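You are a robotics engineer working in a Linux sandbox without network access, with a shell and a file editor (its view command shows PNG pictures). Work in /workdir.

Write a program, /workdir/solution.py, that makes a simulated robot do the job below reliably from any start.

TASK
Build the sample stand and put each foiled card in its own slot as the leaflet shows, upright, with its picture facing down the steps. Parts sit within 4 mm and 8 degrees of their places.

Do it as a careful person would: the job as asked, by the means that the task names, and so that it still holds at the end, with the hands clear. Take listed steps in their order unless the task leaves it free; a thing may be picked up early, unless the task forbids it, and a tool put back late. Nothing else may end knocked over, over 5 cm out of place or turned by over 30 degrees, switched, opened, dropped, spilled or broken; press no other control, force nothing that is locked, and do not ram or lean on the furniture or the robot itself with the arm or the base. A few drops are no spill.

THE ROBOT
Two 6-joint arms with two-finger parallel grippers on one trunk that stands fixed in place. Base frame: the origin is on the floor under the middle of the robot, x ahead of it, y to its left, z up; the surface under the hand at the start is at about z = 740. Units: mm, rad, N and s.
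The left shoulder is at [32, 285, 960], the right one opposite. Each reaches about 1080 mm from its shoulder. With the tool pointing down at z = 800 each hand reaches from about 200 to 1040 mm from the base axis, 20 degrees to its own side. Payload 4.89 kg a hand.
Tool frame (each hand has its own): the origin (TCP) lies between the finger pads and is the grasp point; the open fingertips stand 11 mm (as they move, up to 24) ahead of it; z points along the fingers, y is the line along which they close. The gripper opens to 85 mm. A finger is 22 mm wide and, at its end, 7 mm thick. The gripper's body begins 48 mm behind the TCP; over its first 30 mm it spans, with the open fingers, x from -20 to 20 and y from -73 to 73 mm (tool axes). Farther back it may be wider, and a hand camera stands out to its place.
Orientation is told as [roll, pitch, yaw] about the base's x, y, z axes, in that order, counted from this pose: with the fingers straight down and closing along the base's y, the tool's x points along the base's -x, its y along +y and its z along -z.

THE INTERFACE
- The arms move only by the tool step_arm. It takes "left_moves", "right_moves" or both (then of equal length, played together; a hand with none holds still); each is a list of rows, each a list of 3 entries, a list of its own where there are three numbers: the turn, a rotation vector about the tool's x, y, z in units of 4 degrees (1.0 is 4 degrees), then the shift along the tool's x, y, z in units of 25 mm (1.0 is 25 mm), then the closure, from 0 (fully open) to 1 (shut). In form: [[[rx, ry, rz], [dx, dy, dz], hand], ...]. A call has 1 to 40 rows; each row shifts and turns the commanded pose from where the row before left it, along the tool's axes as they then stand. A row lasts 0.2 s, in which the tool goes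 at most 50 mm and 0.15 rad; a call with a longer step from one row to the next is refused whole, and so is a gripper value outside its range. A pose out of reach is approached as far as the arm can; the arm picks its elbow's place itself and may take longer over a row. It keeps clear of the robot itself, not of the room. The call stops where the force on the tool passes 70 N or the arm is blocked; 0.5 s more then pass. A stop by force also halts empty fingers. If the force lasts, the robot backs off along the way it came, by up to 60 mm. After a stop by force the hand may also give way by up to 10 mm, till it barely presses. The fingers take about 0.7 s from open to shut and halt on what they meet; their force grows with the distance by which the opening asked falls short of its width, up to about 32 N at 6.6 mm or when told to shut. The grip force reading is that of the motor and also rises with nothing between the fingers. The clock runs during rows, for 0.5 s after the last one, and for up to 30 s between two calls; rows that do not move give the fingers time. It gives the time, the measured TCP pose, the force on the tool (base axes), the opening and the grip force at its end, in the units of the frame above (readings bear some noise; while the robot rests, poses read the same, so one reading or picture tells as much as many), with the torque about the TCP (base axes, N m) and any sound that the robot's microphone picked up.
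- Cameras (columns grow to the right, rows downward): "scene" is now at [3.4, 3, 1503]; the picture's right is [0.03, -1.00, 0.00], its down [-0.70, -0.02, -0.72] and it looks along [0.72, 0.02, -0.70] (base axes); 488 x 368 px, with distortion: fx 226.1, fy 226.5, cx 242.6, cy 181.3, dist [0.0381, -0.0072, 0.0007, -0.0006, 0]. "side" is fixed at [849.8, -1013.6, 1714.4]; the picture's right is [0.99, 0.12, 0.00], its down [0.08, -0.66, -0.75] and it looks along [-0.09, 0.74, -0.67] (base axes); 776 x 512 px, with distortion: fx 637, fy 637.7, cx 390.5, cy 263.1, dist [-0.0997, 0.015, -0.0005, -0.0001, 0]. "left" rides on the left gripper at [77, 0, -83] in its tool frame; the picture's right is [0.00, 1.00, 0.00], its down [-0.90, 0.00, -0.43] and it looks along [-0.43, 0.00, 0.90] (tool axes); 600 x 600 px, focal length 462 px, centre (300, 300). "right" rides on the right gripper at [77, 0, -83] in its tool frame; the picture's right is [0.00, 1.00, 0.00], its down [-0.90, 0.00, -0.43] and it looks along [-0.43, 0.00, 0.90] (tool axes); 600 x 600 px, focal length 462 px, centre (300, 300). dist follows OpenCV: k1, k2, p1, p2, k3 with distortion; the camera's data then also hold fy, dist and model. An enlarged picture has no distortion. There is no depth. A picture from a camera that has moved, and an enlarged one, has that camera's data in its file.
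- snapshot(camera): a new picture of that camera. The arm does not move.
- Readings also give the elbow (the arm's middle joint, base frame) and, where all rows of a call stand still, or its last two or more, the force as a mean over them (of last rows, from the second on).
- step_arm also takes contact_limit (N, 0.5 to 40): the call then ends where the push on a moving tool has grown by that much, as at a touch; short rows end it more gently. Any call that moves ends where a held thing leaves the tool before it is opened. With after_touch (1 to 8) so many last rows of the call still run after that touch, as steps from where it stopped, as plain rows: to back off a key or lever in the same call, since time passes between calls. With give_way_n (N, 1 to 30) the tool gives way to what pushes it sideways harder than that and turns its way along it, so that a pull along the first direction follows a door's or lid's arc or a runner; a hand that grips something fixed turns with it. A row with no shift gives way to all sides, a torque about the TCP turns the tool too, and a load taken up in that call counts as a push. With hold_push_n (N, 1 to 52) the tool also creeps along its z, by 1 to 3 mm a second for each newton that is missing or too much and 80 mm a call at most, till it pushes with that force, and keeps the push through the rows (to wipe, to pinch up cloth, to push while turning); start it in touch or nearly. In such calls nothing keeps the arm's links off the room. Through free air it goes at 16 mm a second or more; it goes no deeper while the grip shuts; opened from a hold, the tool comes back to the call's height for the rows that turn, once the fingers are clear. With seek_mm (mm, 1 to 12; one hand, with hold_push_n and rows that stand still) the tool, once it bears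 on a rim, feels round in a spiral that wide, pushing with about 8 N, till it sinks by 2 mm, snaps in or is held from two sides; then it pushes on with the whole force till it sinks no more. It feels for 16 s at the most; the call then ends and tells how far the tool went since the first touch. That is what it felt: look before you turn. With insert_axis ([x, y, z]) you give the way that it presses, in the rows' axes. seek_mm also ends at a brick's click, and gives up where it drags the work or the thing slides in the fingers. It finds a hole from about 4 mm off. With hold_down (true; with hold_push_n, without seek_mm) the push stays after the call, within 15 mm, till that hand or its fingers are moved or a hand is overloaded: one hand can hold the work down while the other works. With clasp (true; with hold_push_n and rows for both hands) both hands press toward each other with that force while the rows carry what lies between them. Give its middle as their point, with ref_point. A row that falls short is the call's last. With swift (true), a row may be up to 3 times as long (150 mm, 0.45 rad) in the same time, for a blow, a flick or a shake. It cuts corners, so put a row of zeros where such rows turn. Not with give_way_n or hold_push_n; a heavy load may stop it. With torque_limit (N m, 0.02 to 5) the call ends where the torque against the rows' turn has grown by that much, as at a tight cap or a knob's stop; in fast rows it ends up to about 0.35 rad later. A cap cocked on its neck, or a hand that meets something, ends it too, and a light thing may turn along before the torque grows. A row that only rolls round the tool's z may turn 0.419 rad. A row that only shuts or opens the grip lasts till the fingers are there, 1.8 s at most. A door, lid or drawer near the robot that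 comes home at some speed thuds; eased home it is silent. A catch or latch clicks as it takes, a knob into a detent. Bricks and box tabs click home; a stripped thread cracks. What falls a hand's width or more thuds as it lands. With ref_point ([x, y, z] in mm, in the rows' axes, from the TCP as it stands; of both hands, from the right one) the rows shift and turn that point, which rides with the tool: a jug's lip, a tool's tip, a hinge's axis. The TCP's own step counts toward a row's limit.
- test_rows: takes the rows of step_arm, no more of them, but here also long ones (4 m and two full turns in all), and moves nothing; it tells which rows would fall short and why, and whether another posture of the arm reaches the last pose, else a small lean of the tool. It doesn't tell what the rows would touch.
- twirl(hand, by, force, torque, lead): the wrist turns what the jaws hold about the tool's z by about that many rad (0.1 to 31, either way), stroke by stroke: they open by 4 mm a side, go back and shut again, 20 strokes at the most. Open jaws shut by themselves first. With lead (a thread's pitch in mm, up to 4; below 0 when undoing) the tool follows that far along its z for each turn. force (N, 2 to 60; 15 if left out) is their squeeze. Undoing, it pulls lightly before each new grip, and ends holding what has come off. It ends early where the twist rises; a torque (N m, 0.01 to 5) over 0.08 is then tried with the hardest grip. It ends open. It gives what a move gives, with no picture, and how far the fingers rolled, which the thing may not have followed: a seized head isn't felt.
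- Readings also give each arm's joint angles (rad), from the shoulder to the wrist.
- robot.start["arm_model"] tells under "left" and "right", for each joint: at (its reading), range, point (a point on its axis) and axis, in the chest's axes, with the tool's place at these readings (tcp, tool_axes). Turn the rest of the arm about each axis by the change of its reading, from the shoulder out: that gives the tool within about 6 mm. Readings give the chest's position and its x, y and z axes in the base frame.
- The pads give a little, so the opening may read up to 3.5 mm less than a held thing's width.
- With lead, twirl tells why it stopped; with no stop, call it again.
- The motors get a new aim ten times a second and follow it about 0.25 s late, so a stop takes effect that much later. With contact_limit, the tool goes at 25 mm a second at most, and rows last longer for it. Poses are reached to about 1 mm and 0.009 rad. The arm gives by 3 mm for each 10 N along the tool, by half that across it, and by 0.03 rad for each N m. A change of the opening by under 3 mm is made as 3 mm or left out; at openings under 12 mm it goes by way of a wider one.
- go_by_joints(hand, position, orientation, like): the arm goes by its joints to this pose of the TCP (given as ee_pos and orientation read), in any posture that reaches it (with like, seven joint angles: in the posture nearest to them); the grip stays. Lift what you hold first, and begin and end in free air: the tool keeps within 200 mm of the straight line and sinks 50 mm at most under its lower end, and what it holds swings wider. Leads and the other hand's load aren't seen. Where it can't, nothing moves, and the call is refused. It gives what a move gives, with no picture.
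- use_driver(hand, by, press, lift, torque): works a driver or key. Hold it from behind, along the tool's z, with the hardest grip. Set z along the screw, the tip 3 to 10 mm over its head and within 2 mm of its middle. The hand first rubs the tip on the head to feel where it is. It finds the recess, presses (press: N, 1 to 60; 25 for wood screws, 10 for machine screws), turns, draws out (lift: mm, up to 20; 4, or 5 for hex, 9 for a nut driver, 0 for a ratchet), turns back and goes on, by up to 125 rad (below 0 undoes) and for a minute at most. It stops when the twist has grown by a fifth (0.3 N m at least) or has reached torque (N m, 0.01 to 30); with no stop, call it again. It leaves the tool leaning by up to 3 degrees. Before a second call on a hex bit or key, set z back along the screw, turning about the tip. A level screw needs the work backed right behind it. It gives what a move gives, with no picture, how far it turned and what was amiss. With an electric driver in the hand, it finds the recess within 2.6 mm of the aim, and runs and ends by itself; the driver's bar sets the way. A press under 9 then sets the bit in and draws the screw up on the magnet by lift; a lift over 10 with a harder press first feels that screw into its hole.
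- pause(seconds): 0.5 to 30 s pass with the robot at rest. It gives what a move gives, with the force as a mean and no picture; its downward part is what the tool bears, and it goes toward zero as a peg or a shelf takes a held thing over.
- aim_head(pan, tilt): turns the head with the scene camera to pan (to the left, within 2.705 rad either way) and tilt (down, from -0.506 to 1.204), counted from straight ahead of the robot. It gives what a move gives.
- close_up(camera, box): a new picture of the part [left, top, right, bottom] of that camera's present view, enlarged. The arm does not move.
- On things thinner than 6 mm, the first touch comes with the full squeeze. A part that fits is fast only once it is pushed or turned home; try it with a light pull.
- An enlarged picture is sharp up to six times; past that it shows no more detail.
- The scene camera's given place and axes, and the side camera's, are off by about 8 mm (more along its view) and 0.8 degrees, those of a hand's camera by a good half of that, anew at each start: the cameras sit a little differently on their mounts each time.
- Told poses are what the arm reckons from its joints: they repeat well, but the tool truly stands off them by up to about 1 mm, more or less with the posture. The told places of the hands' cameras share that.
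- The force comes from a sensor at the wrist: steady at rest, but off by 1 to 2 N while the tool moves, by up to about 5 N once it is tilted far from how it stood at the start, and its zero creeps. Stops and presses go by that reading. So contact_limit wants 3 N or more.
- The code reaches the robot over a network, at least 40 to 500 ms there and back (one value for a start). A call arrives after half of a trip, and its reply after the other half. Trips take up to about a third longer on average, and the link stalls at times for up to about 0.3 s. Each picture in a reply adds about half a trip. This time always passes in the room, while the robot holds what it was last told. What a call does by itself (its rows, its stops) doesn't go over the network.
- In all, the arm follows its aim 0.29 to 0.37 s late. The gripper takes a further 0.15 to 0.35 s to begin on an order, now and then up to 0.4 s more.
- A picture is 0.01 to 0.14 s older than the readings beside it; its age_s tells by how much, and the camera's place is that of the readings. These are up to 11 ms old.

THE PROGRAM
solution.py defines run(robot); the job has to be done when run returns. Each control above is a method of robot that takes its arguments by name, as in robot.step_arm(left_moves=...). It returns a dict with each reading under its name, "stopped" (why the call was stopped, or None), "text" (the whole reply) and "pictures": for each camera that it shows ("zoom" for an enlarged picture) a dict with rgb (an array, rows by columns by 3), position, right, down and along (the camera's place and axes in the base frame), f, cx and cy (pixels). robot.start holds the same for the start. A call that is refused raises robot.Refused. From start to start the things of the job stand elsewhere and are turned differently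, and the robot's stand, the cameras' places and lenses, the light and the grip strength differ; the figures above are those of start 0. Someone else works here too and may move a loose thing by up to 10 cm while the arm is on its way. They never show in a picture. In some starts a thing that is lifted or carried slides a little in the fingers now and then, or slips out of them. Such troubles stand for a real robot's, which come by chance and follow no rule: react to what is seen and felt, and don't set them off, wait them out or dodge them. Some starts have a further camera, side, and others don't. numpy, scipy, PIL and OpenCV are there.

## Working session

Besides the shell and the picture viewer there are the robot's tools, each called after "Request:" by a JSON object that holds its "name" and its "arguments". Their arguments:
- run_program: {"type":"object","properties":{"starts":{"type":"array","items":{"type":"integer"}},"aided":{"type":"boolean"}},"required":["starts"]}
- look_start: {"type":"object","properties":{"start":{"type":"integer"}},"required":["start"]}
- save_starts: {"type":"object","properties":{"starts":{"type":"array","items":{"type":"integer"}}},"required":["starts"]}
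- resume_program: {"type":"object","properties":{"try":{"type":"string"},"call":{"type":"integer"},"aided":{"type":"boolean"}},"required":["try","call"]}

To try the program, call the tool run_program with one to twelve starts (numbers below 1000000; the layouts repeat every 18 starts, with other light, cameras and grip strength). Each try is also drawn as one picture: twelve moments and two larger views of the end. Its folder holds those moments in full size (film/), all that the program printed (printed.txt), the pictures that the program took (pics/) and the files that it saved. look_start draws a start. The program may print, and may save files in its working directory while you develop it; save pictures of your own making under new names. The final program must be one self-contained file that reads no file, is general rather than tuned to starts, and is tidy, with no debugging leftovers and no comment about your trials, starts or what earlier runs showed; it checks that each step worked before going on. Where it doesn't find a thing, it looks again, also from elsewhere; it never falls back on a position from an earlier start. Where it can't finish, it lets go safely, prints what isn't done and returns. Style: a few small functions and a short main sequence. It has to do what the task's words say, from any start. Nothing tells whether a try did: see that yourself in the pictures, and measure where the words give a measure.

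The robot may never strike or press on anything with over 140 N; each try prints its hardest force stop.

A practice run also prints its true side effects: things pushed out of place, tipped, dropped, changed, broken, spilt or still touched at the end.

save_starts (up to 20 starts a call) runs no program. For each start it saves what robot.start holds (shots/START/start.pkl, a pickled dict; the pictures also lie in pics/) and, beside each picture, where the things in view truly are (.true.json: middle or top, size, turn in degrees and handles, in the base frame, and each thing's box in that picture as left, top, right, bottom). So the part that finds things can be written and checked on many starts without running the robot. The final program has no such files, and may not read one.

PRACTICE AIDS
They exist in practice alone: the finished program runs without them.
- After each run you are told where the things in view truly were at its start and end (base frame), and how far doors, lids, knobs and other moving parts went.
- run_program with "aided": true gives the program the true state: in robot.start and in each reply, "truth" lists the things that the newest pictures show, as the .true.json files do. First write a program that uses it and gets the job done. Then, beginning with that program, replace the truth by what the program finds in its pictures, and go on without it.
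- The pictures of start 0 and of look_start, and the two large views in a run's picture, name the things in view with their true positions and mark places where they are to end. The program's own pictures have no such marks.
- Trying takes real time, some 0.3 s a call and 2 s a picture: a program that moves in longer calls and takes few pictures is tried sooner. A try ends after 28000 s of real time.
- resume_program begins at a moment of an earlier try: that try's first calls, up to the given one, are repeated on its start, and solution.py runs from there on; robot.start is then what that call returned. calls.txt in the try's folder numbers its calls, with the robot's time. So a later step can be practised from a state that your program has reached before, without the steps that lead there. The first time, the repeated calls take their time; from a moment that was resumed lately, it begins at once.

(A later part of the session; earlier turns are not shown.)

```bash
cd /workdir && sed -n 1180,1560p core.py
```

```text
        sidestep = [[(10, 0), (10, way[1])]] if on_rack else []   # in line with the slots, its edge dips into one
        for corners in sidestep + [[], [(way[0], 0)], [(0, way[1])]]:
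            path = [start] + [shift(*corner) @ start for corner in (*corners, way)]
            if abs(lane) < 335 and min(hand.spare(start), hand.spare(path[-1])) > 10 and free(path, load, others, 0):
                yield hand, SHUT, path, FIRM if abs(lying[2, 1]) > 0.99 else 4


def aloft(card):
    """Whether a card rests higher than it could on the rack or the plinth."""
    return apply(card.pose, CARD.points)[:, 2].min() > TABLE_Z + 40


def shoves(bench, card):
    """A spot on a tilted card's edge, high up, and a free shift from there; off the stand, if it lies on that."""
    others, downhill = bench.obstacles([card]), card.pose[:2, 1] * np.sign(card.pose[2, 1]) / norm(card.pose[:2, 1])
    spots = [card.pose @ rim(lean) @ shift(along) for lean in (0, 90, -90, 180) for along in (0, 20, -20)]
    spots = sorted(spots, key=lambda spot: 12 * spot[0, 2] - spot[2, 3])
    for spot, length, drift in itertools.product(spots, (160, 130, 100, 70, 40, 25), (0,) if aloft(card) else (0.5, 0)):
        way = spot[:2, 2] / norm(spot[:2, 2]) + drift * downhill
        push = shift(*length * way / norm(way))
        end = apply(push @ card.pose, CARD.middle)
        if (spot[:2, 2] @ downhill > -0.3 and over(bench.board, end, -20)
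                and not (aloft(card) and over(bench.plinth, end, 10))
                and free([np.eye(4), push], [(card.pose, CARD.boxes)], others, -2.5)):
            yield spot, push


def pokes(bench, card):
    """The hand, opening, way and push for each means to poke a tilted card off what it leans on."""
    others, body, floor = bench.obstacles([card]), CARD.at(card.pose), bench.board.pose[2, 3]
    for spot, push in shoves(bench, card):
        heights, hands = (floor + 15, floor + 27, floor + 33, spot[2, 3] - 5), bench.nearest(card.pose[:, 3])
        for lean, yaw, z, hand in itertools.product((0, 25, -25, 35, -35), (0, 180, 90, -90), heights, hands):
            opening = 8 if yaw % 180 else 30
            tips = shift(*spot[:2, 3], z + abs(lean) / 5) @ turn(z=heading(spot[:2, 2])) @ shift(-20)
            start = tips @ turn(z=yaw) @ turn(y=lean) @ shift(z=fingertip(opening)) @ DOWN
            if (tips[2, 3] < spot[2, 3] + 2 and min(hand.spare(start), hand.spare(push @ start)) > 10
                    and free([start, start], gripper(opening), body, 0)
                    and free([start, start, push @ start], gripper(opening), others, 1.5)):
                yield hand, opening, [start, push @ start], 0


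# ---------------------------------------------------------------- picking and placing

def holding(hand, shape, hold):
    return -1.5 < hand.opening - width(shape, hold) < 3


def grasp(bench, part, hand, hold, tool):
    """Brings the open fingers round a part and shuts them on it."""
    bench.move(hand, tool @ shift(z=-APPROACH[part.shape]), stride=15)
    if bench.feel(hand, tool, 3) > 3.5:
        raise Trouble(f"the fingers met something beside the {part.shape.name}")
    bench.grip(hand, 0)
    if not holding(hand, part.shape, hold):
        raise Trouble(f"the {part.shape.name} is not in the grip")
    error = inv(hand.pose) @ tool
    part.pose = part.grasped = shift(*error[:3, 3] * (1, 0, 1)) @ turn(y=spin_of(error)[1]) @ inv(hold)
    part.holder = hand


def pick(bench, part, hand, hold, tool):
    """Looks at a part from close by, grips it and lifts it."""
    park(bench, bench.other(hand))
    relative, bench.focus = inv(part.pose) @ tool, part.pose[:2, 3]
    travel(bench, hand, hand.drawn_in(tool @ shift(z=-APPROACH[part.shape] - 30), 5), opening_for(part.shape, relative))
    views = [bench.look(hand)]
    if (search(views, bench.things, {part: LYING}, LENGTHWISE) if level(bench, part) and part.shape is not CARD
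            else fit(views, bench.things, {part: SLOTTED}, reaches=(1.5, 0))[part]) < SEEN[part.shape]:
        raise Trouble(f"the {part.shape.name} is not where it was")
    bench.misses.append((part.label, tool))   # until the grip holds
    grasp(bench, part, hand, hold, part.pose @ relative)
    bench.misses.pop()
    part.origin = part.world()
    bench.move(hand, shift(z=LIFT) @ hand.pose, stride=8)


def scoop(bench, card, hand, hold, tool):
    """Slips the lower finger under a lying card's edge, tilts the card up on it, reaches further in and grips."""
    park(bench, bench.other(hand))
    travel(bench, hand, tool @ shift(z=-APPROACH[CARD]), 85)
    bench.misses.append((card.label, tool))   # until the grip holds
    bench.feel(hand, tool @ shift(z=-12), 5)
    if bench.feel(hand, tool @ shift(z=4), 0.8) > 8:
        raise Trouble("the finger did not get under the card")
    bench.feel(hand, shift(*4 * tool[:2, 2], 1.5) @ hand.pose, 1)
    bench.move(hand, shift(z=12) @ hand.pose, stride=2)
    bench.grip(hand, 24)
    bench.feel(hand, hand.pose @ shift(z=30), 2)
    bench.grip(hand, 0)
    if not holding(hand, CARD, hold):
        raise Trouble("the card is not in the grip")
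    bench.misses.pop()
    card.origin, bench.focus = card.pose, card.pose[:2, 3]
    card.pose, card.grasped, card.holder = inv(hold), inv(hold), hand
    bench.move(hand, shift(z=LIFT) @ hand.pose, stride=8)


def wipe(bench, hand, path, push):
    """Leads the fingertips slowly along a path, pressing down, until they are held up or slip off a flat card."""
    options = {"hold_push_n": push, "contact_limit": 10 + 1.5 * push} if push else {"contact_limit": 6}
    rows = hand.rest(4) + hand.rows(path, 2 if push else 5)
    lowest = hand.pose[2, 3] - 1.5 if push == FIRM else TABLE_Z
    for first in range(0, len(rows), 10):
        if bench.step(hand, rows[first:first + 10], **options) or hand.pose[2, 3] < lowest:
            break


def slide(bench, card):
    """Slides a card toward where it lies flat and can be scooped up; tells whether there was a way."""
    tilt, middle = np.degrees(np.arccos(abs(card.pose[2, 1]))), apply(card.pose, CARD.middle)
    ways = itertools.chain(pokes(bench, card) if (tilt < 80 if aloft(card) else 6 < tilt < 87) else (),
                           drags(bench, card) if tilt < 45 and not aloft(card) else ())
    in_vain = sum(norm(middle - earlier) < 8 for earlier in bench.slides)
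    ways = list(itertools.islice(ways, 1 + 12 * in_vain))   # another way for a card that did not budge
    if not ways or in_vain > 3 or len(bench.slides) > 24:
        return False
    hand, opening, path, push = ways[-1]
    bench.slides.append(middle)
    park(bench, bench.other(hand))
    travel(bench, hand, path[0] @ shift(z=-65), opening)
    bench.feel(hand, path[0] @ shift(z=-6), 4)
    touched = bench.feel(hand, path[0] @ shift(z=10), 1) > 1.5
    path = [shift(*hand.pose[:3, 3] - path[0][:3, 3]) @ pose for pose in path]
    wipe(bench, hand, path, push * touched)
    card.pose = hand.pose @ inv(path[0]) @ card.pose
    bench.focus = card.pose[:2, 3]
    bench.step(hand, hand.rows([hand.pose @ shift(z=-12)], 4))
    bench.move(hand, hand.drawn_in(hand.pose @ shift(z=-55), 5), stride=12)
    look_again(bench)
    return True


def glance(bench, hand, part):
    return [bench.look(hand), bench.watch(part.world()[:3, 3], 330)]


def find_in_fingers(bench, part, views):
    """Finds how far a held part has slid or turned since it was gripped; tells whether it is seen there."""
    hand, part.pose = part.holder, part.grasped
    if not holding(hand, part.shape, inv(part.grasped)):
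        raise Trouble(f"the {part.shape.name} has left the fingers")
    part.pivot = inv(part.world()) @ frame(apply(hand.pose, (0, 0, 14)), hand.pose[:3, 1], (0, 0, 1))
    for play in (0.1, 6):   # square between the pads, or else a little askew
        doubts = np.multiply(HELD[part.shape], (1, play) * 3)
        if search(views, bench.things, {part: doubts}, SLID, (8, 3, 0)) > SEEN_HELD[part.shape]:
            return True
        part.pose = part.grasped
    return fit(views, bench.things, {part: HELD[part.shape]}, reaches=(1, 0))[part] > 0.45   # or just as it was gripped


def hand_over(bench, part, taker, hold):
    """Passes a held part to the other hand, unless it has slid too far for that hold."""
    giver, back = part.holder, shift(z=-APPROACH[part.shape] - 30)
    pose = meeting(bench, part.shape, (giver, inv(part.pose)), (taker, hold))
    travel(bench, giver, pose @ inv(part.pose))
    travel(bench, taker, pose @ hold @ back, opening_for(part.shape, hold))
    if not find_in_fingers(bench, part, [bench.look(taker)] + glance(bench, giver, part)):
        raise Trouble(f"the {part.shape.name} is not seen in the fingers")
    if meeting(bench, part.shape, (giver, inv(part.pose)), (taker, hold), slack=1) is not None:
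        grasp(bench, part, taker, hold, part.world() @ hold)
        bench.grip(giver, giver.opening + 12)
        bench.move(giver, giver.pose @ back, stride=12)
    park(bench, bench.other(part.holder))


def pass_on(bench, part, goal):
    """Passes a held part from hand to hand until one holds it so that it can be set at a goal."""
    for count in range(8):
        now = part.holder, inv(part.pose)
        if can_set(part.shape, goal, *now, bench.obstacles([part]), margin=max(1 - count, -2)):
            return
        chain = relay(bench, part, [now], goal)
        if not chain:
            break
        hand_over(bench, part, *chain[1])
    raise Trouble(f"the {part.shape.name} cannot be turned upright")


def fetch(bench, part, goals):
    """Gets a part into a hand that can set it at one of the goals, and returns that goal; None if there is no way."""
    for goal in goals:
        for way in picks(bench, part, goal):
            pick(bench, part, *way[1:])
            return goal
    starts = [way[1:] for way in itertools.islice(picks(bench, part), 30)]
    for goal in goals if starts else ():
        chain = relay(bench, part, starts, goal)
        if chain:
            pick(bench, part, *chain[0])
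            pass_on(bench, part, goal)
            return goal
    for way in scoops(bench, part) if part.shape is CARD else ():
        scoop(bench, part, *way)
        pass_on(bench, part, goals[0])
        return goals[0]
    return None


def measure(bench, hand, part, place, earlier):
    """Fits the held part and its supports to new views and to the hand's earlier ones; returns the hand's views."""
    views = earlier + glance(bench, hand, part)
    stand = {**dict.fromkeys(supports(bench, place), STANDING), views[-1].mount: HEAD}
    fit(views, bench.things, stand, reaches=(6, 2.5, 1))
    if not earlier and not find_in_fingers(bench, part, views):
        raise Trouble(f"the {part.shape.name} is not seen in the fingers")
    fit(views, bench.things, {part: HELD[part.shape], **stand}, reaches=(0.7, 0) if part.shape is CARD else (2, 0.7, 0))
    views[-2].outdated = part
    return views[:-1]


def nudged(hand, part, goal):
    """The tool's pose, whole millimetres and half degrees away as the arm moves, that best suits a goal."""
    feet = [(x * min(part.shape.size[0] / 2, PEG_SPAN), 0, 0) for x in (-1, 1)]
    needed = np.rint(2 * spin_of(goal @ inv(part.world()))) / 2
    options = []
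    for extra in itertools.product((0, -0.5, 0.5), repeat=3):
        tool = shift(*hand.pose[:3, 3]) @ turn(*needed + extra) @ shift(*-hand.pose[:3, 3]) @ hand.pose
        misses = apply(goal, feet) - apply(tool @ part.pose, feet)
        way = np.rint(misses.mean(0))
        options.append((abs(misses - way)[:, :2].max() + 0.2 * apart(tool @ part.pose, goal)[1], shift(*way) @ tool))
    return min(options, key=lambda option: option[0])[1]


def lower(bench, hand, part, goal):
    """Lowers the held part from just over its place; tells whether it went in rather than landing on the rim."""
    for height in (6, 4, 2):
        bench.feel(hand, nudged(hand, part, shift(z=DEPTH[part.shape] + height) @ goal), 4)

    def sink(height, stride):
        return bench.feel(hand, shift(z=goal[2, 3] + height - part.world()[2, 3]) @ hand.pose, stride)

    if sink(DEPTH[part.shape] - 3, 0.5) < 1.6 and sink(-1, 0.8) < 3.5:
        return True
    if part.shape is CHEEK:
        bench.seek(hand)
    return part.shape is CHEEK and sink(-1, 0.8) < 3.5


def insert(bench, hand, part, place):
    """Measures and lowers until the held part is in its place, aiming a little to each side in later attempts."""
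    def above(height):
        return shift(z=DEPTH[part.shape] + height) @ seat(bench, place) @ inv(part.pose)

    for aside in ((0, 0), (0, 0), (0, 0.6), (0, -0.6), (0.8, 0), (-0.8, 0)):
        back, sag = above(0)[:2, 0], SAG[part.shape]
        travel(bench, hand, hand.drawn_in(shift(*40 * back / norm(back)) @ above(40 + sag / 2), 5), sag=sag)
        views = measure(bench, hand, part, place, [])
        travel(bench, hand, above(22))
        bench.feel(hand, above(8), 4)
        measure(bench, hand, part, place, views)
        if lower(bench, hand, part, seat(bench, place) @ shift(*aside)):
            return
        bench.move(hand, shift(z=25) @ hand.pose, stride=5)
    raise Trouble(f"the {part.shape.name} does not go into its place")


def let_go(bench, hand, part):
    opening = opening_for(part.shape, inv(part.grasped))
    part.pose, part.holder, part.pivot = part.world(), None, np.eye(4)
    bench.grip(hand, opening)
    bench.move(hand, hand.drawn_in(shift(z=65) @ hand.pose, 5), stride=12)


def set_down(bench, part, spot):
    """Lowers a held part at a spot until it touches, and lets go."""
    hand = part.holder
    travel(bench, hand, shift(z=LIFT + 15) @ spot @ inv(part.pose), sag=SAG[part.shape])
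    find_in_fingers(bench, part, glance(bench, hand, part))
    for height in (22, 18, 15):
        bench.feel(hand, nudged(hand, part, shift(z=height) @ spot), 4)
    bench.feel(hand, shift(z=-24) @ hand.pose, 0.8)
    let_go(bench, hand, part)
    part.pose, bench.focus = spot, spot[:2, 3]


def put_away(bench, part):
    """Sets a held part down where it was picked up or, if the hand cannot, as it hangs on a free part of the board."""
    spot = part.origin
    if not can_set(part.shape, spot, part.holder, inv(part.pose), bench.obstacles([part])):
        points = apply(part.world(), part.shape.points)
        place = next(free_spots(bench, part), spot)[:3, 3]
        spot = shift(*place - (*points.mean(0)[:2], points[:, 2].min())) @ part.world()
    set_down(bench, part, spot)


def seat_part(bench, part, place):
    """Puts a held part into its place, lets go and checks that it sits there."""
    hand = part.holder
    insert(bench, hand, part, place)
    let_go(bench, hand, part)
    views, bench.focus = glance(bench, hand, part), part.pose[:2, 3]
    loose = {**dict.fromkeys([part] + supports(bench, place), STANDING), views[-1].mount: HEAD}
    share = fit(views, bench.things, loose, reaches=(2.5, 1, 0))[part]
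    turn_to_marks(views, part, bench.things)
    if share < 0.4 or not seated(bench, place, part):
        raise Trouble(f"the {describe(place)} does not sit right")
    if part.shape is not CHEEK and marks(views, part, bench.things) < MARKED:
        raise Trouble(f"the {describe(place)} does not show the right side")
    bench.built[place] = part


def fill(bench, place):
    """Takes the right part to a place; tells whether there was a way. Wood that lies badly is first set down better."""
    parts, goal = [part for part in bench.loose(place[0]) if part.label == wanted(place)], seat(bench, place)
    for part in sorted(parts, key=lambda each: (level(bench, each), each.pose[0, 3])):
        if seated(bench, place, part):
            bench.built[place] = part
            return True
        if not all(liftable(part.shape, pose, bench.obstacles([part])) for pose in (part.pose, goal)):
            continue
        if part.shape is not CARD and not (level(bench, part) and next(picks(bench, part, goal), [np.inf])[0] < 45):
            spot = fetch(bench, part, list(itertools.islice(free_spots(bench, part), 8)))
            if spot is not None:
                set_down(bench, part, spot)
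        if fetch(bench, part, [goal]) is not None:
            seat_part(bench, part, place)
            return True
        if part.shape is CARD and aloft(part) and slide(bench, part):   # off the stand, while there is room to
            return True
    return False


def retreat(bench):
    """Frees both hands and parks them."""
    for part in [t for t in bench.things if t.holder and not holding(t.holder, t.shape, inv(t.grasped))]:
        bench.focus = part.world()[:2, 3]
        part.pose, part.holder, part.pivot = part.origin, None, np.eye(4)
    held = [t for t in bench.things if t.holder]
    for hand in bench.hands:
        if not any(t.holder is hand for t in held) and apart(hand.pose, hand.home)[0] > 20:
            if hand.closure == 1:
                bench.grip(hand, hand.opening + 10)
            bench.move(hand, hand.drawn_in(hand.pose @ shift(z=-70), 5), stride=12)
            park(bench, hand)
    for part in held:
        bench.move(part.holder, part.holder.drawn_in(shift(z=LIFT) @ part.holder.pose, 5), stride=8)
        put_away(bench, part)
    park(bench, *bench.hands)


def build(bench):
    """Fills the places in the leaflet's order, as far as the parts can be had, and checks the finished stand."""
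    (look_again if bench.surveyed else survey)(bench)
    while todo := bench.todo():
        missed = Counter(label for label, _ in bench.misses)
        places = sorted((place for place in todo if place[0] is todo[0][0]), key=lambda place: missed[wanted(place)])
        cards = bench.loose(CARD) if todo[0][0] is CARD else []
        if not any(fill(bench, place) for place in places) and not any(slide(bench, card) for card in cards):
            raise Trouble(f"the {describe(todo[0])} is not in sight or out of reach")
    inspect(bench)
    if bench.todo():
        raise Trouble(f"the {describe(bench.todo()[0])} is not in its place")


def run(robot):
    bench, setbacks = Bench(robot), []
    while setbacks.count(len(bench.built)) < 6 and len(setbacks) < 20:
        try:
            if setbacks:
                retreat(bench)
            build(bench)
            print("The stand is built and all nine cards are in their slots.")
            return
        except (Trouble, robot.Refused) as trouble:
            print(f"Setback: {trouble}.")
            setbacks.append(len(bench.built))
    try:
        retreat(bench)
    except (Trouble, robot.Refused) as trouble:
        print(f"The hands are not clear: {trouble}.")
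    print("Not done:", ", ".join(describe(place) for place in bench.todo()))
```

```bash
cd /workdir && ls runs | tail -15 && cat runs/056_start6008/printed.txt | cut -c1-220 | head -120
```

```text
053_start5011
054_start5011
055_start5011
056_start6000
056_start6001
056_start6002
056_start6003
056_start6004
056_start6005
056_start6006
056_start6007
056_start6008
056_start6009
056_start6010
056_start6011
   #3 fit(1 views) board 0.60 d=3.95 9.13 0.00 0.00 -0.00 0.17 | plinth 0.77 d=-9.66 0.52 -0.00 0.00 0.00 0.24
   #9 search(3 views) plinth 0.90 d=7.81 -19.33 -0.00 -0.01 0.00 -0.78
   #9 search(3 views) plinth 0.93 d=-0.46 -0.38 0.00 -0.01 0.00 -0.36
   #9 fit(3 views) plinth 0.94 d=1.19 0.92 -0.16 -0.01 -0.00 0.86 | cam 0.00 d=-2.24 -0.22 0.14 -0.04 0.37 -0.80
   #20 search(3 views) plinth 0.94 d=-0.03 1.21 -0.00 0.00 0.00 0.14
   #20 search(3 views) plinth 0.94 d=-0.06 0.07 -0.00 0.00 0.00 0.08
   #20 fit(3 views) plinth 0.94 d=0.12 -0.21 0.34 0.01 0.00 -0.23 | cam 0.00 d=-0.78 -0.63 -0.19 -0.12 0.12 0.24
   #24 search(10 views) board 0.76 d=6.17 4.90 -0.71 -0.04 -0.02 0.07
   #24 fit(2 views) card 0.78 d=-0.18 1.51 0.98 1.02 0.18 -0.18 | 0.78 0.78 0.80 0.77 0.94 0.90 0.88 0.79 0.77 0.23
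   #24 fit(1 views) cam 0.00 d=3.44 -1.42 -11.47 0.27 0.71 0.08
   #24 search(9 views) rail 0.82 d=0.85 3.07 -1.22 40.65 -0.24 -0.15
   #24 search(9 views) rail 0.85 d=0.00 -0.00 -0.00 -0.02 -0.00 -0.00
   #24 fit(9 views) rail 0.86 d=-0.00 0.05 0.19 -0.16 0.25 0.00
   #24 search(9 views) rail 0.78 d=2.50 4.31 2.72 39.80 0.10 -0.69
   #24 search(9 views) rail 0.97 d=0.22 0.79 -0.45 0.73 -0.26 0.01
   #24 fit(9 views) rail 0.97 d=0.12 -0.55 0.55 0.03 0.14 -0.03
   #24 search(9 views) rail 0.77 d=2.84 2.83 3.12 8.42 -2.84 0.82
   #24 search(9 views) rail 0.75 d=0.09 0.24 0.52 -3.89 0.32 0.29
   #24 fit(9 views) rail 0.73 d=0.12 -0.09 0.38 0.13 0.28 -0.06
   #24 search(9 views) cheek 0.94 d=2.81 -4.23 4.50 6.12 -0.78 2.00
   #24 search(9 views) cheek 0.94 d=-0.01 -0.01 0.03 0.01 -0.00 0.00
   #24 fit(9 views) cheek 0.94 d=0.15 0.02 0.28 0.07 0.03 -0.03
   #24 search(9 views) cheek 0.94 d=2.85 -3.56 5.28 5.00 -5.36 2.20
   #24 search(9 views) cheek 0.95 d=0.02 -0.01 0.03 0.00 -0.16 -0.02
   #24 fit(9 views) cheek 0.94 d=0.18 0.03 0.22 0.10 0.00 0.06
   #24 fit(1 views) cam 0.00 d=3.15 1.04 0.78 0.05 -0.14 -0.03
SURVEY mount left [  0.71   2.8  -11.04] [ 0.07 -0.18  0.22]
SURVEY mount right [ 7.22 -0.61 -1.82] [-0.14 -0.35 -0.47]
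SURVEY head [  6.6   -0.38 -10.72] [0.32 0.56 0.05]
SURVEY board None [852.87 -25.59 739.47] [-0.05 -0.01 -0.05]
SURVEY plinth None [863.   -45.17 752.18] [-0.01  0.01 -0.05]
SURVEY card ('cream', 'wreath') [ 953.39 -247.59  751.86] [-1.31  0.07 90.27]
SURVEY card ('blue', 'flower') [ 751.97 -333.32  752.59] [ 0.34  0.01 89.67]
SURVEY card ('cream', 'flower') [ 802.74 -333.73  752.3 ] [-0.1   0.34 89.54]
SURVEY card ('blue', 'wreath') [ 852.09 -247.4   752.08] [ 0.69  0.13 90.1 ]
SURVEY card ('black', 'star') [ 852.55 -333.41  751.43] [ 0.39 -0.08 89.83]
SURVEY card ('black', 'wreath') [ 751.18 -247.67  752.63] [ 1.01  0.24 89.78]
SURVEY card ('black', 'flower') [ 799.88 -247.83  750.99] [ 2.15  0.45 89.5 ]
SURVEY card ('blue', 'star') [ 902.78 -247.25  751.7 ] [ 0.51  0.03 90.09]
SURVEY card ('cream', 'star') [ 904.29 -333.72  751.69] [-0.74  0.02 89.8 ]
SURVEY rail None [747.72  80.4  752.15] [-0.16  0.25 93.41]
SURVEY rail None [852.73 238.84 752.52] [ 0.03  0.14 -0.09]
SURVEY rail None [1007.55  -91.57  752.35] [  0.13   0.28 -74.09]
SURVEY cheek None [769.89 304.13 752.24] [0.07 0.03 0.02]
SURVEY cheek None [936.39 303.87 752.19] [0.1  0.   0.02]
PLAN cheek None [769.89 304.13 752.24] left tool z [ 0.61  0.   -0.79] x [-0.79  0.   -0.61] tips [10.  0. 30.] dir [ 0.61  0.   -0.79] spare 340
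   #28 search(1 views) cheek 0.96 d=0.41 0.03 -0.54 0.00 -0.07 -0.13
   #30 feel went [ 38.5  -0.8 -50.6] left 0.70 F [0.9, -0.5, 2.5] T [0.08, 0.27, 0.17] 
   #31 grip 0 -> 12.1  42.9 N  F [1.0, -0.4, 2.2]
   #35 fit(2 views) plinth 0.62 d=-0.78 -0.58 -0.35 0.21 -0.02 0.00 | cam 0.00 d=0.02 0.02 -0.02 -0.00 0.04 0.00
   #35 search(2 views) cheek* 0.37 d=-0.86 -0.00 -6.11 -0.00 8.00 0.00
   #35 fit(2 views) cheek* 0.38 d=0.00 -0.05 -0.00 -0.05 -0.00 0.05 | plinth 0.64 d=0.19 -0.03 -0.18 0.03 -0.05 0.01 | cam 0.00 d=-0.00 0.02 -0.01 -0.00 0.00 0.00
   #37 feel went [ -0.1  -0.1 -13.9] left 0.37 F [0.8, 0.1, 1.3] T [0.02, 0.23, 0.12] 
   #39 fit(3 views) plinth 0.68 d=0.07 0.13 0.02 0.07 -0.12 0.03 | cam 0.00 d=0.01 0.00 0.01 -0.01 0.02 -0.00
   #39 fit(3 views) cheek* 0.50 d=0.00 -0.05 0.30 0.02 -0.00 0.03 | plinth 0.68 d=0.05 -0.01 -0.04 0.00 -0.02 0.00 | cam 0.00 d=0.00 -0.00 0.01 -0.00 0.00 -0.00
   #40 feel went [ 0.1  0.  -3.2] left 0.22 F [0.4, -0.3, 1.6] T [0.07, 0.24, 0.15] miss 0.09 | -0.16 0.04
   #41 feel went [ 0.1 -0.2 -2.6] left 0.64 F [1.0, 0.2, 1.6] T [0.0, 0.31, 0.08] miss 0.19 | -0.36 -0.16
   #42 feel went [ 0.   0.1 -0.7] left 0.32 F [1.1, 0.0, 1.7] T [0.03, 0.31, 0.1] miss 0.08 | -0.26 -0.06
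   #43 feel went [ 0.1  0.1 -4. ] left 1.21 F [0.3, -0.1, 1.3] T [0.04, 0.19, 0.13] miss 0.29 | -0.16 0.04
   #44 STOP stopped in row 9 (left hand): touch
   #44 feel went [-0.3 -0.1 -3.3] left 5.93 F [1.0, 0.4, 3.5] T [0.0, 0.16, 0.1] miss 0.20 | -0.26 -0.06
   #46 feel went [0.  0.1 0. ] left 0.76 F [0.6, -1.6, 9.3] T [0.08, 0.02, 0.07] miss -2.57 | 0.34 -1.19
   #47 grip 21 -> 21.1  0.1 N  F [0.5, -0.9, 1.6]
   #50 fit(2 views) cheek 0.40 d=1.18 -0.21 -0.03 0.12 -0.15 0.09 | plinth 0.68 d=-0.14 0.07 -0.26 -0.13 0.04 0.23 | cam 0.00 d=0.01 0.02 -0.02 -0.05 0.02 0.01
Setback: the right cheek does not sit right.
   #56 fit(2 views) plinth 0.95 d=0.58 0.25 0.52 -0.20 0.14 -0.08 | cam 0.00 d=0.04 0.04 -0.24 0.00 0.00 0.01
   #78 fit(13 views) card 0.77 d=-0.25 -0.34 -0.88 0.53 0.03 -0.22 | 0.77 0.81 0.84 0.89 0.85 0.83 0.83 0.78 0.79 0.84 0.83 0.87 0.86 0.91
   #78 fit(13 views) 
AGAIN card ('cream', 'wreath') [ 953.24 -247.78  788.49] normal [-1.   -0.   -0.01] up [-0.01  0.    1.  ]
AGAIN card ('blue', 'flower') [ 752.03 -333.42  790.37] normal [-1.   -0.    0.01] up [ 0.01 -0.    1.  ]
AGAIN card ('cream', 'flower') [ 802.78 -333.87  790.31] normal [-1.    0.01 -0.01] up [-0.01  0.01  1.  ]
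AGAIN card ('blue', 'wreath') [ 852.49 -247.36  789.93] normal [-1.    0.    0.01] up [0.01 0.   1.  ]
AGAIN card ('black', 'star') [ 852.64 -333.53  789.3 ] normal [-1.    0.    0.01] up [ 0.01 -0.    1.  ]
AGAIN card ('black', 'wreath') [ 752.27 -247.42  789.96] normal [-1.    0.    0.01] up [ 0.01 -0.    1.  ]
AGAIN card ('black', 'flower') [ 802.34 -247.36  789.69] normal [-1.   -0.    0.01] up [ 0.01 -0.    1.  ]
AGAIN card ('blue', 'star') [ 902.7  -247.43  789.34] normal [-1.   -0.    0.01] up [ 0.01 -0.    1.  ]
AGAIN card ('cream', 'star') [ 903.04 -333.81  788.92] normal [-1.  0. -0.] up [-0.  0.  1.]
AGAIN rail None [747.76  81.1  760.68] normal [-1.   -0.06 -0.01] up [-0.01  0.    1.  ]
AGAIN rail None [852.77 238.66 762.5 ] normal [ 0.  1. -0.] up [-0.  0.  1.]
AGAIN rail None [1007.88  -91.19  760.83] normal [0.96 0.27 0.01] up [-0.01 -0.    1.  ]
AGAIN cheek None [ 862.89 -150.3   806.81] normal [ 0.01  1.   -0.  ] up [0. 0. 1.]
AGAIN cheek None [935.83 303.5  799.98] normal [-0.  1.  0.] up [ 0. -0.  1.]
AGAIN lacking [] built 0
   SEATED right cheek True 0.49 mm 0.67 deg [ 862.89 -150.3   806.81]
PLAN cheek None [935.8  303.66 753.48] left tool z [ 0.13  0.   -0.99] x [-0.99 -0.   -0.13] tips [10.  0. 25.] dir [ 0.13  0.   -0.99] spare 59
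   #80 search(1 views) cheek 0.94 d=-0.51 0.63 -0.60 -0.00 -0.02 -0.03
   #82 feel went [  8.4  -0.5 -63.6] left 0.56 F [-0.1, 0.0, 1.6] T [0.0, 0.0, 0.04] 
   #83 grip 0 -> 12.1  42.8 N  F [-0.3, 0.3, 2.1]
   #87 fit(2 views) plinth 0.83 d=-0.04 -0.37 -0.30 -0.13 0.02 -0.12 | cam 0.00 d=0.02 0.01 -0.04 -0.01 0.02 0.01
   #87 search(2 views) cheek* 0.67 d=0.00 0.00 1.01 0.00 -0.00 0.00
   #87 fit(2 views) cheek* 0.66 d=0.00 -0.03 -0.02 0.02 -0.00 0.04 | plinth 0.88 d=-0.01 -0.31 -0.01 -0.04 0.01 -0.05 | cam 0.00 d=0.07 -0.05 0.01 -0.00 0.02 0.01
   #89 feel went [  0.2  -1.  -14.1] left 0.40 F [-0.8, -0.2, 0.6] T [0.04, -0.11, 0.02] 
   #91 fit(3 views) plinth 0.88 d=0.03 -0.18 -0.23 -0.08 -0.01 -0.02 | cam 0.00 d=0.02 0.02 -0.06 -0.02 0.04 0.00
   #91 fit(3 views) cheek* 0.62 d=0.00 0.03 -0.11 -0.05 -0.00 0.01 | plinth 0.90 d=0.02 0.02 -0.02 0.00 -0.00 0.01 | cam 0.00 d=-0.02 -0.01 -0.12 0.00 -0.01 0.01
   #92 feel went [-0.2  0.2 -2.1] left 0.30 F [-0.7, 0.1, 0.3] T [0.01, -0.11, 0.02] miss -0.13 | 0.41 0.15
   #93 feel went [ 0.2  0.1 -1.8] left 0.30 F [0.6, -1.0, 0.1] T [0.15, 0.08, 0.05] miss 0.07 | -0.25 -0.53
   #94 feel went [ 0.   0.  -2.1] left 0.10 F [-0.1, -0.3, 0.3] T [0.06, 0.0, 0.04] miss 0.07 | 0.10 -0.02
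   #95 STOP stopped in row 7 (left hand): touch
   #95 feel went [-0.3 -0.1 -0.9] left 4.27 F [-1.5, -0.2, 0.1] T [0.06, -0.05, 0.04] miss -0.33 | 0.07 -0.01
   #96 STOP stopped in row 3 (left hand): it sank and bears again, or is held from two sides
   #97 STOP stopped in row 5 (left hand): touch
   #97 feel went [0. 0. 0.] left 3.75 F [-0.4, -0.3, 1.2] T [0.03, -0.13, 0.02] miss -0.73 | 0.01 0.59
   #101 fit(2 views) plinth 0.88 d=-0.17 0.12 0.12 0.01 -0.01 -0.04 | cam 0.00 d=0.02 0.03 -0.06 -0.02 0.04 -0.00
   #101 search(2 views) cheek* 0.71 d=0.00 0.00 1.04 -0.00 -0.00 -0.00
   #101 fit(2 views) cheek* 0.65 d=0.00 0.03 -0.06 -0.08 -0.00 -0.01 | plinth 0.83 d=0.03 -0.06 0.20 0.05 0.00 0.03 | cam 0.00 d=0.03 -0.03 -0.04 0.01 0.00 0.01
   #103 feel went [  0.    0.  -14.4] left 0.40 F [-0.7, 0.2, 0.0] T [-0.01, -0.09, 0.04] miss 0.17 | 0.17 -0.44
   #105 fit(3 views) plinth 0.82 d=-0.25 -0.25 0.27 -0.03 0.11 0.03 | cam 0.00 d=0.01 -0.05 -0.01 -0.01 0.05 0.01
   #105 fit(3 views) cheek* 0.65 d=0.00 0.01 -0.09 0.01 -0.00 -0.01 | plinth 0.83 d=-0.06 -0.00 0.17 -0.01 0.05 -0.01 | cam 0.00 d=-0.05 -0.09 -0.04 0.00 -0.02 0.02
   #106 feel went [-1.   0.4 -1.1] left 0.41 F [-0.1, -0.4, 0.5] T [0.07, -0.01, 0.04] miss 0.07 | -0.36 1.11
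   #107 feel went [ 0.4 -0.2 -1.8] left 0.49 F [-0.5, -0.3, 0.0] T [0.08, -0.09, 0.04] miss 0.47 | 0.09 0.37
   #108 feel went [ 0.1  0.2 -2.1] left 0.24 F [-0.5, -0.2, -0.4] T [0.04, -0.08, 0.03] miss 0.13 | -0.06 0.07
   #109 feel went [-0.4  0.1 -5.5] left 0.44 F [-0.4, -1.1, 1.1] T [0.2, -0.03, 0.06] miss -0.27 | -0.11 0.28
   #110 STOP stopped in row 10 (left hand): touch
   #110 feel went [ 0.1 -0.1 -4.9] left 2.96 F [0.5, -0.1, 1.8] T [0.03, 0.06, 0.04] miss -0.17 | -0.06 0.07
   #111 grip 21 -> 21.1  0.1 N  F [0.5, 0.0, 1.0]
   #114 fit(2 views) cheek 0.83 d=0.22 0.08 -0.65 0.30 0.08 -0.10 | plinth 0.84 d=0.04 0.55 -0.16 0.19 -0.09 0.22 | cam 0.00 d=-0.03 -0.02 -0.09 -0.01 0.02 0.00
   SEATED left cheek True 1.24 mm 0.40 deg [862.7   58.95 807.42]
PLAN rail None [747.82  81.08 751.68] right tool z [ 0.01 -0.   -1.  ] x [ 0.06 -1.    0.  ] tips [0. 0. 3.] dir [ 0.  0. -1.] spare 68
   #117 search(1 views) rail 0.93 d=-0.14 -0.44 0.59 0.01 -0.19 0.08
   #119 feel went [  0.   -0.2 -24.6] left 0.44 F [-0.6, 1.3, -0.1] T [-0.18, -0.08, 0.01] 
```

```bash
cd /workdir && ls runs/056_start6008 runs/056_start6008/film | head -60; cat show.py; cat twin.py; cat tstate.py; cat mkstate.py; cat devhook.py
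```

```text
runs/056_start6008:
calls.txt
film
film.png
leaflet.png
log.pkl
pics
printed.txt
solution.py

runs/056_start6008/film:
00_0s.png
01_25s.png
02_82s.png
03_119s.png
04_163s.png
05_222s.png
06_282s.png
07_355s.png
08_453s.png
09_613s.png
10_816s.png
11_1006s.png
"""show.py RUN n n n : raw pictures of these calls"""
import sys
from replay import *
log=load(sys.argv[1]);ids=list(map(int,sys.argv[2:]))
if not ids: ids=[i for i,l in enumerate(log) if i and 'pictures' in l[2] and l[2]['pictures']]
ims=[list(dec(log[i][2])['pictures'].values())[0]['rgb'] for i in ids]
c=min(len(ims),4 if len(ims)>6 else 3 if len(ims)>4 else 2)
montage(ims,'pics/m.png',c,{1:1000,2:900,3:660,4:500}[c],ids)
"""twin.py RUN [N..]: replays a run's own program, printing the marks of every twin of each card seated or looked at again; caches states"""
import sys,io,contextlib
from replay import *
run=sys.argv[1];Ns=set(map(int,sys.argv[2:]))
d=glob.glob(f'runs/{run}*')[0]
G=module(open(d+'/solution.py').read());rb=Replay(load(run));G['_cur'][0]=rb;B=[]
init=G['Bench'].__init__
def grab(s,r): init(s,r);B.append(s)
G['Bench'].__init__=grab
out=sys.stdout;m0=G['marks'];keep={}
def marks(views,part,things):
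    v=m0(views,part,things);who=sys._getframe(1).f_code.co_name
    if who=='seat_part' and part.shape is G['CARD']:
        print(len(rb.log)-1,'SEAT',part.label,['%.2f'%m0(views,t,things) for t in G['twins'](part)],file=out,flush=True)
    return v
G['marks']=marks
t0=G['turn_to_marks']
def ttm(views,part,things):
    if sys._getframe(1).f_code.co_name=='look_again' and part.shape is G['CARD']:
        print(len(rb.log)-1,'AGAIN',part.label,G['apply'](part.pose,part.shape.middle),'n',part.pose[:3,1],'up',part.pose[:3,2],['%.2f'%m0(views,t,things) for t in G['twins'](part)],file=out,flush=True)
    t0(views,part,things)
G['turn_to_marks']=ttm
def dump(N):
    b=B[0]
    T=lambda t:dict(shape=t.shape.name,pose=t.pose,holder=t.holder.name if t.holder else None,pivot=t.pivot,label=t.label,origin=t.origin,grasped=t.grasped)
    st=rb.start;sc={k:v for k,v in st['pictures']['scene'].items() if k!='rgb'};sc['shape']=st['pictures']['scene']['rgb'].shape
    pickle.dump(dict(N=N,t=[l[2]['t'] for l in rb.log if 't' in l[2]][-1],at=np.r_[b.left.pose[:3,3],b.right.pose[:3,3]],things=[T(t) for t in b.things],built={(p[0].name,*p[1:]):b.things.index(t) for p,t in b.built.items()},head=b.head,
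        mounts=[h.mount.pose for h in b.hands],closures=[h.closure for h in b.hands],scene=sc,start={k:st[k] for k in('arm_model','chest position')}),open(f'states/{run}_{N}.pkl','wb'))
la=G['look_again']
def look_again(bench):
    N=len(rb.log)-1;dump(N);la(bench);print('STATE before',N,'after',len(rb.log)-1,file=out,flush=True);dump(len(rb.log)-1)
G['look_again']=look_again
with contextlib.redirect_stdout(io.StringIO()):
    try:G['_run'](rb)
    except (End,Exception) as e:print(repr(e),file=out)
print('done')
"""plans the rest of the job from cached states, without the robot"""
import tplan2 as T
from tplan2 import *
def bench_of(name):
    S=pickle.load(open(f'states/{name}.pkl','rb'))
    class R: start={**S['start'],**{h+k:v for h,s in(('left',1),('right',-1)) for k,v in(('_ee_pos',[560,430*s,1030]),('_orientation',[0,0,0]),('_gripper_width',85))}}
    b=Bench(R)
    for d in S['things']:
        t=Thing(SH[d['shape']],d['pose']);t.label=d['label'];b.things.append(t)
    b.board,b.plinth=b.things[:2];b.built={(SH[p[0]],*p[1:]):b.things[i] for p,i in S['built'].items()};b.surveyed=True
    return b
if __name__=='__main__':
  for name in sys.argv[1:]:
    b=bench_of(name);out.clear();t0=time.time()
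    try:
      rest(b)
    except Trouble as t: out.append('TROUBLE '+str(t))
    print(name,' '.join(out),'%.0fs'%(time.time()-t0),flush=True)
"""mkstate.py RUN N [exp file]: solution.py that resumes with the bench state after call N"""
import sys,base64,io,contextlib
from replay import *
def state(run,N):
    d=glob.glob(f'runs/{run}*')[0]
    G=module(open(d+'/solution.py').read());log=load(run)
    off=G['_pick_state'](log[0][2])['N'] if '_STATES' in G else 0
    rb=Replay(log,N-off);G['_cur'][0]=rb;B=[]
    init=G['Bench'].__init__
    def grab(s,r): init(s,r);B.append(s)
    G['Bench'].__init__=grab
    with contextlib.redirect_stdout(io.StringIO()):
        try:G['_run'](rb)
        except End:pass
    b=B[0];assert len(rb.log)-1==N-off,len(rb.log)
    T=lambda t:dict(shape=t.shape.name,pose=t.pose,holder=t.holder.name if t.holder else None,pivot=t.pivot,label=t.label,origin=t.origin,grasped=t.grasped)
    st=rb.start;sc={k:v for k,v in st['pictures']['scene'].items() if k!='rgb'};sc['shape']=st['pictures']['scene']['rgb'].shape
    return dict(N=N,t=[l[2]['t'] for l in rb.log if 't' in l[2]][-1],at=np.r_[b.left.pose[:3,3],b.right.pose[:3,3]],things=[T(t) for t in b.things],built={(p[0].name,*p[1:]):b.things.index(t) for p,t in b.built.items()},head=b.head,
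        mounts=[h.mount.pose for h in b.hands],closures=[h.closure for h in b.hands],scene=sc,start={k:st[k] for k in('arm_model','chest position')})
def cached(run,N):
    import os
    f=f'states/{run}_{N}.pkl';os.makedirs('states',exist_ok=True)
    if not os.path.exists(f): pickle.dump(state(run,int(N)),open(f,'wb'))
    return pickle.load(open(f,'rb'))
if __name__=='__main__':
    S=[cached(*a.split(':')) for a in sys.argv[1:] if ':' in a]
    for s in S: print(s['N'],'t',s['t'],'built',len(s['built']),'held',[t['shape'] for t in s['things'] if t['holder']])
    src=open('core.py').read()+open('devhook.py').read()+'\n_STATES = _pickle.loads(%r)\n'%pickle.dumps(S)+open('resumehook.py').read()
    for a in sys.argv[1:]:
        if a.endswith('.py'): src+=open(a).read()
    open('solution.py','w').write(src)

# ================= development harness (not part of the final program) =================
import pickle as _pickle, time as _time, traceback as _tb
np.set_printoptions(precision=2, suppress=True, linewidth=170)
class _Rec:
    def __init__(s, robot):
        s._r = robot; s.start = robot.start; s.Refused = robot.Refused; s.log = [('start', {}, s._strip(robot.start))]
    def _strip(s, r):
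        r = dict(r)
        if 'pictures' in r:
            r['pictures'] = {c: {**p, 'rgb': cv2.imencode('.png', np.ascontiguousarray(p['rgb']), [cv2.IMWRITE_PNG_COMPRESSION, 1])[1]} for c, p in r['pictures'].items()}
        return r
    def __getattr__(s, name):
        f = getattr(s._r, name)
        def call(**k):
            r = f(**k); s.log.append((name, k, s._strip(r)))
            if r.get('stopped'): print('   #%d STOP' % (len(s.log) - 1), r['stopped'].replace('the force on the tool changed by as much as was asked', 'touch').split('; the commanded')[0])
            for line in r['text'].splitlines():
                if any(w in line.lower() for w in ('sound', 'heard', 'thud', 'click', 'seek', 'felt')): print('   #%d' % (len(s.log) - 1), line)
            return r
        return call
def _p(pose):
    return '%s %s' % (pose[:3, 3], Rotation.from_matrix(pose[:3, :3]).as_euler('xyz', degrees=True))
_fit = fit; _cur = [None]; _FITHOOK = [None]
_quiet = [0]
_search = search
def search(views, things, loose, *a, **k):
    thing = next(iter(loose)); before = thing.pose; _quiet[0] += 1
    try: out = _search(views, things, loose, *a, **k)
    finally: _quiet[0] -= 1
    d = inv(before @ thing.pivot) @ thing.pose @ thing.pivot
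    print('   #%d search(%d views) %s%s %.2f d=%s' % (len(_cur[0].log) - 1 if _cur[0] else -1, len(views), thing.shape.name, '*' if thing.holder else '', out, ' '.join('%.2f' % v for v in np.r_[d[:3, 3], spin_of(d)])))
    if _FITHOOK[0]: _FITHOOK[0](views, things, {thing: None}, (), {thing: out})
    return out
_seated = seated
def seated(bench, place, part):
    middle = shift(z=part.shape.size[2] / 2); out = _seated(bench, place, part); d = apart(part.pose @ middle, seat(bench, place) @ middle)
    if d[0] < 20: print('   SEATED', describe(place), out, '%.2f mm %.2f deg' % d, (part.pose @ middle)[:3, 3])
    return out
_turn_to_marks = turn_to_marks
def turn_to_marks(views, part, things):
    before = part.pose; _turn_to_marks(views, part, things)
    if apart(before, part.pose)[1] > 1 and part in things[:-1]: print('   FLIPPED', part.shape.name, part.label, spin_of(inv(before) @ part.pose))
def fit(views, things, loose, anchors=(), *a, **k):
    if _quiet[0]: return _fit(views, things, loose, anchors, *a, **k)
    before = {t: t.pose for t in loose}
    out = _fit(views, things, loose, anchors, *a, **k)
    txt = []
    for t in loose:
        d = inv(before[t] @ t.pivot) @ t.pose @ t.pivot
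        txt.append('%s%s %.2f d=%s' % (t.shape.name if t.shape else 'cam', '*' if t.holder else '', out.get(t, 0), ' '.join('%.2f' % v for v in np.r_[d[:3, 3], spin_of(d)])))
    if len(txt) > 5: txt = txt[:1] + [' '.join('%.2f' % v for v in out.values())]
    print('   #%d fit(%d views)' % (len(_cur[0].log) - 1 if _cur[0] else -1, len(views)), ' | '.join(txt))
    if _FITHOOK[0]: _FITHOOK[0](views, things, loose, anchors, out)
    return out
_survey = survey
def survey(bench):
    _survey(bench)
    if isinstance(bench.robot, _Rec): cv2.imwrite('leaflet.png', bench.watch(apply(bench.board.pose, (260, -110, 170)), 330).rgb[..., ::-1].astype(np.uint8))
    else:
        n = len(bench.robot.log)
        if bench.robot.all[n][0] == 'close_up': bench.robot.close_up()
    for h in bench.hands: print('SURVEY mount', h.name, _p(inv(HAND_CAMERA) @ h.mount.pose))
    print('SURVEY head', _p(bench.head))
    for t in bench.things: print('SURVEY', t.shape.name, t.label, _p(t.pose))
_look_again = look_again
def look_again(bench):
    _look_again(bench)
    for t in bench.loose(CHEEK, RAIL, CARD): print('AGAIN', t.shape.name, t.label, apply(t.pose, t.shape.middle), 'normal', t.pose[:3, 1], 'up', t.pose[:3, 2])
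    print('AGAIN lacking', [l or s.name for s, l in lacking(bench)], 'built', len(bench.built))
def _h(hold): return 'tips %s dir %s' % (np.round(apply(hold, (0, 0, 24))), hold[:3, 2])
_pick = pick
def pick(bench, part, hand, hold, tool):
    print('PLAN', part.shape.name, part.label, part.pose[:3, 3], hand.name, 'tool z', tool[:3, 2], 'x', tool[:3, 0], _h(hold), 'spare %.0f' % hand.spare(tool))
    _pick(bench, part, hand, hold, tool)
_scoop = scoop
def scoop(bench, part, hand, hold, tool):
    print('PLAN', part.shape.name, part.label, 'SCOOP', hand.name, 'tool z', tool[:3, 2], 'x', tool[:3, 0], _h(hold), 'spare %.0f' % hand.spare(tool), tool[:3, 3])
    _scoop(bench, part, hand, hold, tool)
_slide = slide
def slide(bench, card):
    a = _p(card.pose @ shift(*CARD.middle)); out = _slide(bench, card); print('SLID', out, a, '->', _p(card.pose @ shift(*CARD.middle)), 'up', card.pose[:3, 2])
    return out
_hand_over = hand_over
def hand_over(bench, part, taker, hold):
    print('HANDOVER from', _h(inv(part.pose)), 'to', taker.name, _h(hold))
    _hand_over(bench, part, taker, hold)
_feel = Bench.feel
def feel(self, hand, pose, *a, **k):
    z0 = hand.pose[:3, 3]; out = _feel(self, hand, pose, *a, **k); r = [l[2] for l in _cur[0].log if l[0] == 'step_arm'][-1]
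    print('   #%d feel went %s left %.2f F %s T %s' % (len(_cur[0].log) - 1, hand.pose[:3, 3] - z0, out, r[hand.name + '_contact_force'], r[hand.name + '_torque']), _miss())
    return out
Bench.feel = feel
_grip = Bench.grip
def grip(self, hand, opening):
    _grip(self, hand, opening); r = [l[2] for l in _cur[0].log if l[0] == 'step_arm'][-1]
    print('   #%d grip %.0f -> %.1f  %.1f N  F %s' % (len(_cur[0].log) - 1, opening, hand.opening, r[hand.name + '_gripper_force'], r[hand.name + '_contact_force']))
Bench.grip = grip
_nudged = nudged
def nudged(hand, part, goal):
    feet = [(x * min(part.shape.size[0] / 2, PEG_SPAN), 0, 0) for x in (-1, 1)]
    _last[:] = hand, part, goal, feet
    return _nudged(hand, part, goal)
_last = []
def _miss():
    if not _last or not _last[1].holder: return ''
    hand, part, goal, feet = _last
    m = apply(inv(goal) @ part.world(), feet) - feet
    return 'miss %.2f | %.2f %.2f' % (m[0, 0], m[0, 1], m[1, 1])
_run = run
def run(robot):
    rec = _cur[0] = _Rec(robot); t0 = _time.process_time()
    try: _run(rec)
    except Exception: print(_tb.format_exc())
    finally:
        print('\n' * 3 + ' ' * 2000 + '\ncpu', round(_time.process_time() - t0, 1), 'calls', len(rec.log))
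        _pickle.dump(rec.log, open('log.pkl', 'wb'))
```

```bash
cd /workdir && grep -n "PLAN\|Setback\|STOP\|AGAIN rail\|lacking\|SEATED\|HANDOVER\|grip\|Not done\|thud" runs/056_start6008/printed.txt | sed -n 22,140p | cut -c1-200
```

```text
123:Setback: the right hand was stopped: stopped in row 6 (right hand): the held thing left the tool; the commanded pose is now the measured one.
124:   #122 grip 10 -> 9.9  0.0 N  F [-0.7, 1.1, -1.6]
126:   SEATED right cheek True 0.43 mm 0.55 deg [ 862.18 -151.08  806.87]
127:   SEATED left cheek True 1.36 mm 0.14 deg [862.3   58.52 807.37]
139:AGAIN rail None [747.91  80.27 760.11] normal [-1.   -0.06  0.  ] up [0. 0. 1.]
140:AGAIN rail None [853.22 239.35 760.63] normal [0.   1.   0.01] up [ 0.   -0.01  1.  ]
141:AGAIN rail None [1007.68  -92.33  760.23] normal [ 0.96  0.27 -0.01] up [0.01 0.   1.  ]
142:AGAIN lacking [] built 2
143:PLAN rail None [747.9   80.26 751.11] right tool z [-0. -0. -1.] x [ 0.06 -1.    0.  ] tips [0. 0. 3.] dir [ 0.  0. -1.] spare 67
146:   #156 grip 0 -> 20.0  43.7 N  F [0.4, 1.3, -0.2]
158:   #170 grip 29 -> 29.3  0.1 N  F [-0.2, 0.7, -0.5]
160:   SEATED rail of step 1 True 0.61 mm 0.35 deg [819.5  -46.58 800.31]
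161:PLAN rail None [853.21 239.46 751.63] left tool z [ 0.38  0.01 -0.92] x [-0.92  0.01 -0.38] tips [-0.  0.  7.] dir [-0.38  0.   -0.92] spare 204
164:   #179 grip 0 -> 20.0  43.1 N  F [-0.5, -0.7, 2.5]
165:   #181 STOP stopped in row 5 (left hand): the held thing left the tool
166:Setback: the left hand was stopped: stopped in row 5 (left hand): the held thing left the tool; the commanded pose is now the measured one.
167:   #182 grip 10 -> 9.9  0.0 N  F [0.3, -0.5, 0.7]
169:   SEATED rail of step 1 True 0.43 mm 0.17 deg [818.17 -45.93 799.55]
181:AGAIN rail None [849.24 237.68 760.53] normal [-0.01 -1.   -0.01] up [-0.   -0.01  1.  ]
182:AGAIN rail None [1007.52  -91.75  760.26] normal [ 0.96  0.27 -0.01] up [0.01 0.   1.  ]
183:AGAIN lacking [] built 3
184:PLAN rail None [849.24 237.74 751.53] left tool z [ 0.38  0.   -0.92] x [-0.92  0.01 -0.38] tips [-0.  0.  7.] dir [-0.38  0.   -0.92] spare 208
187:   #216 grip 0 -> 20.0  42.7 N  F [-0.8, -0.8, 1.5]
199:   #230 grip 29 -> 29.3  0.0 N  F [1.1, -0.1, -0.2]
201:   SEATED rail of step 2 True 0.85 mm 0.49 deg [863.19 -45.01 824.64]
202:PLAN rail None [1007.43  -91.79  751.26] right tool z [ 0.54 -0.37 -0.75] x [ 0.    0.9  -0.44] tips [30.  0.  8.] dir [ 0.5   0.   -0.87] spare 10
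205:   #239 grip 0 -> 0.0  31.5 N  F [0.1, 0.9, 1.0]
206:Setback: the rail is not in the grip.
207:   #240 grip 10 -> 9.9  0.1 N  F [0.7, 1.0, 1.0]
209:   SEATED rail of step 1 True 0.78 mm 0.37 deg [818.59 -46.07 799.34]
210:   SEATED rail of step 2 True 0.77 mm 0.49 deg [862.96 -45.06 824.95]
230:AGAIN rail None [1027.7   -86.89  757.55] normal [ 0.94  0.23 -0.24] up [0.24 0.   0.97]
231:AGAIN lacking [] built 4
232:PLAN rail None [1025.5   -86.89  748.83] right tool z [ 0.3   0.51 -0.81] x [ 0.37 -0.84 -0.39] tips [-30.   0.   7.] dir [ 0.38  0.   -0.92] spare 8
235:   #273 grip 0 -> 0.0  32.8 N  F [-0.6, -0.3, 1.3]
236:Setback: the rail is not in the grip.
237:   #274 grip 10 -> 9.9  0.0 N  F [0.7, 0.4, -1.2]
239:   SEATED rail of step 1 True 0.53 mm 0.51 deg [819.12 -46.02 799.44]
240:   SEATED rail of step 2 True 0.79 mm 0.53 deg [863.3  -45.03 825.26]
254:AGAIN rail None [1042.7   -83.29  755.92] normal [ 0.96  0.24 -0.17] up [ 0.18 -0.    0.98]
255:AGAIN lacking [] built 4
256:PLAN rail None [1041.09  -83.27  747.06] right tool z [ 0.4   0.4  -0.82] x [ 0.35 -0.9  -0.27] tips [-30.   0.   5.] dir [ 0.26  0.   -0.97] spare 7
259:   #307 grip 0 -> 0.0  32.7 N  F [1.3, -0.3, -0.9]
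260:Setback: the rail is not in the grip.
261:   #308 grip 10 -> 9.9  0.0 N  F [1.2, -0.2, -0.9]
263:   SEATED rail of step 1 True 0.42 mm 0.62 deg [818.87 -46.43 799.31]
264:   SEATED rail of step 2 True 0.80 mm 0.57 deg [862.95 -45.44 825.17]
282:AGAIN lacking ['rail'] built 4
283:Setback: the rail of step 3 is not in sight or out of reach.
285:   SEATED rail of step 1 True 0.37 mm 0.66 deg [818.73 -46.22 799.22]
286:   SEATED rail of step 2 True 0.73 mm 0.56 deg [862.76 -45.31 825.12]
304:AGAIN lacking ['rail'] built 4
305:Setback: the rail of step 3 is not in sight or out of reach.
307:   SEATED rail of step 1 True 0.41 mm 0.70 deg [818.66 -45.99 799.3 ]
308:   SEATED rail of step 2 True 0.76 mm 0.57 deg [862.72 -45.03 825.16]
330:AGAIN lacking ['rail'] built 4
331:Setback: the rail of step 3 is not in sight or out of reach.
332:Not done: rail of step 3, cream flower card of step 1, blue star card of step 1, black wreath card of step 1, black star card of step 2, cream wreath card of step 2, blue flower card of step 2, bl
```

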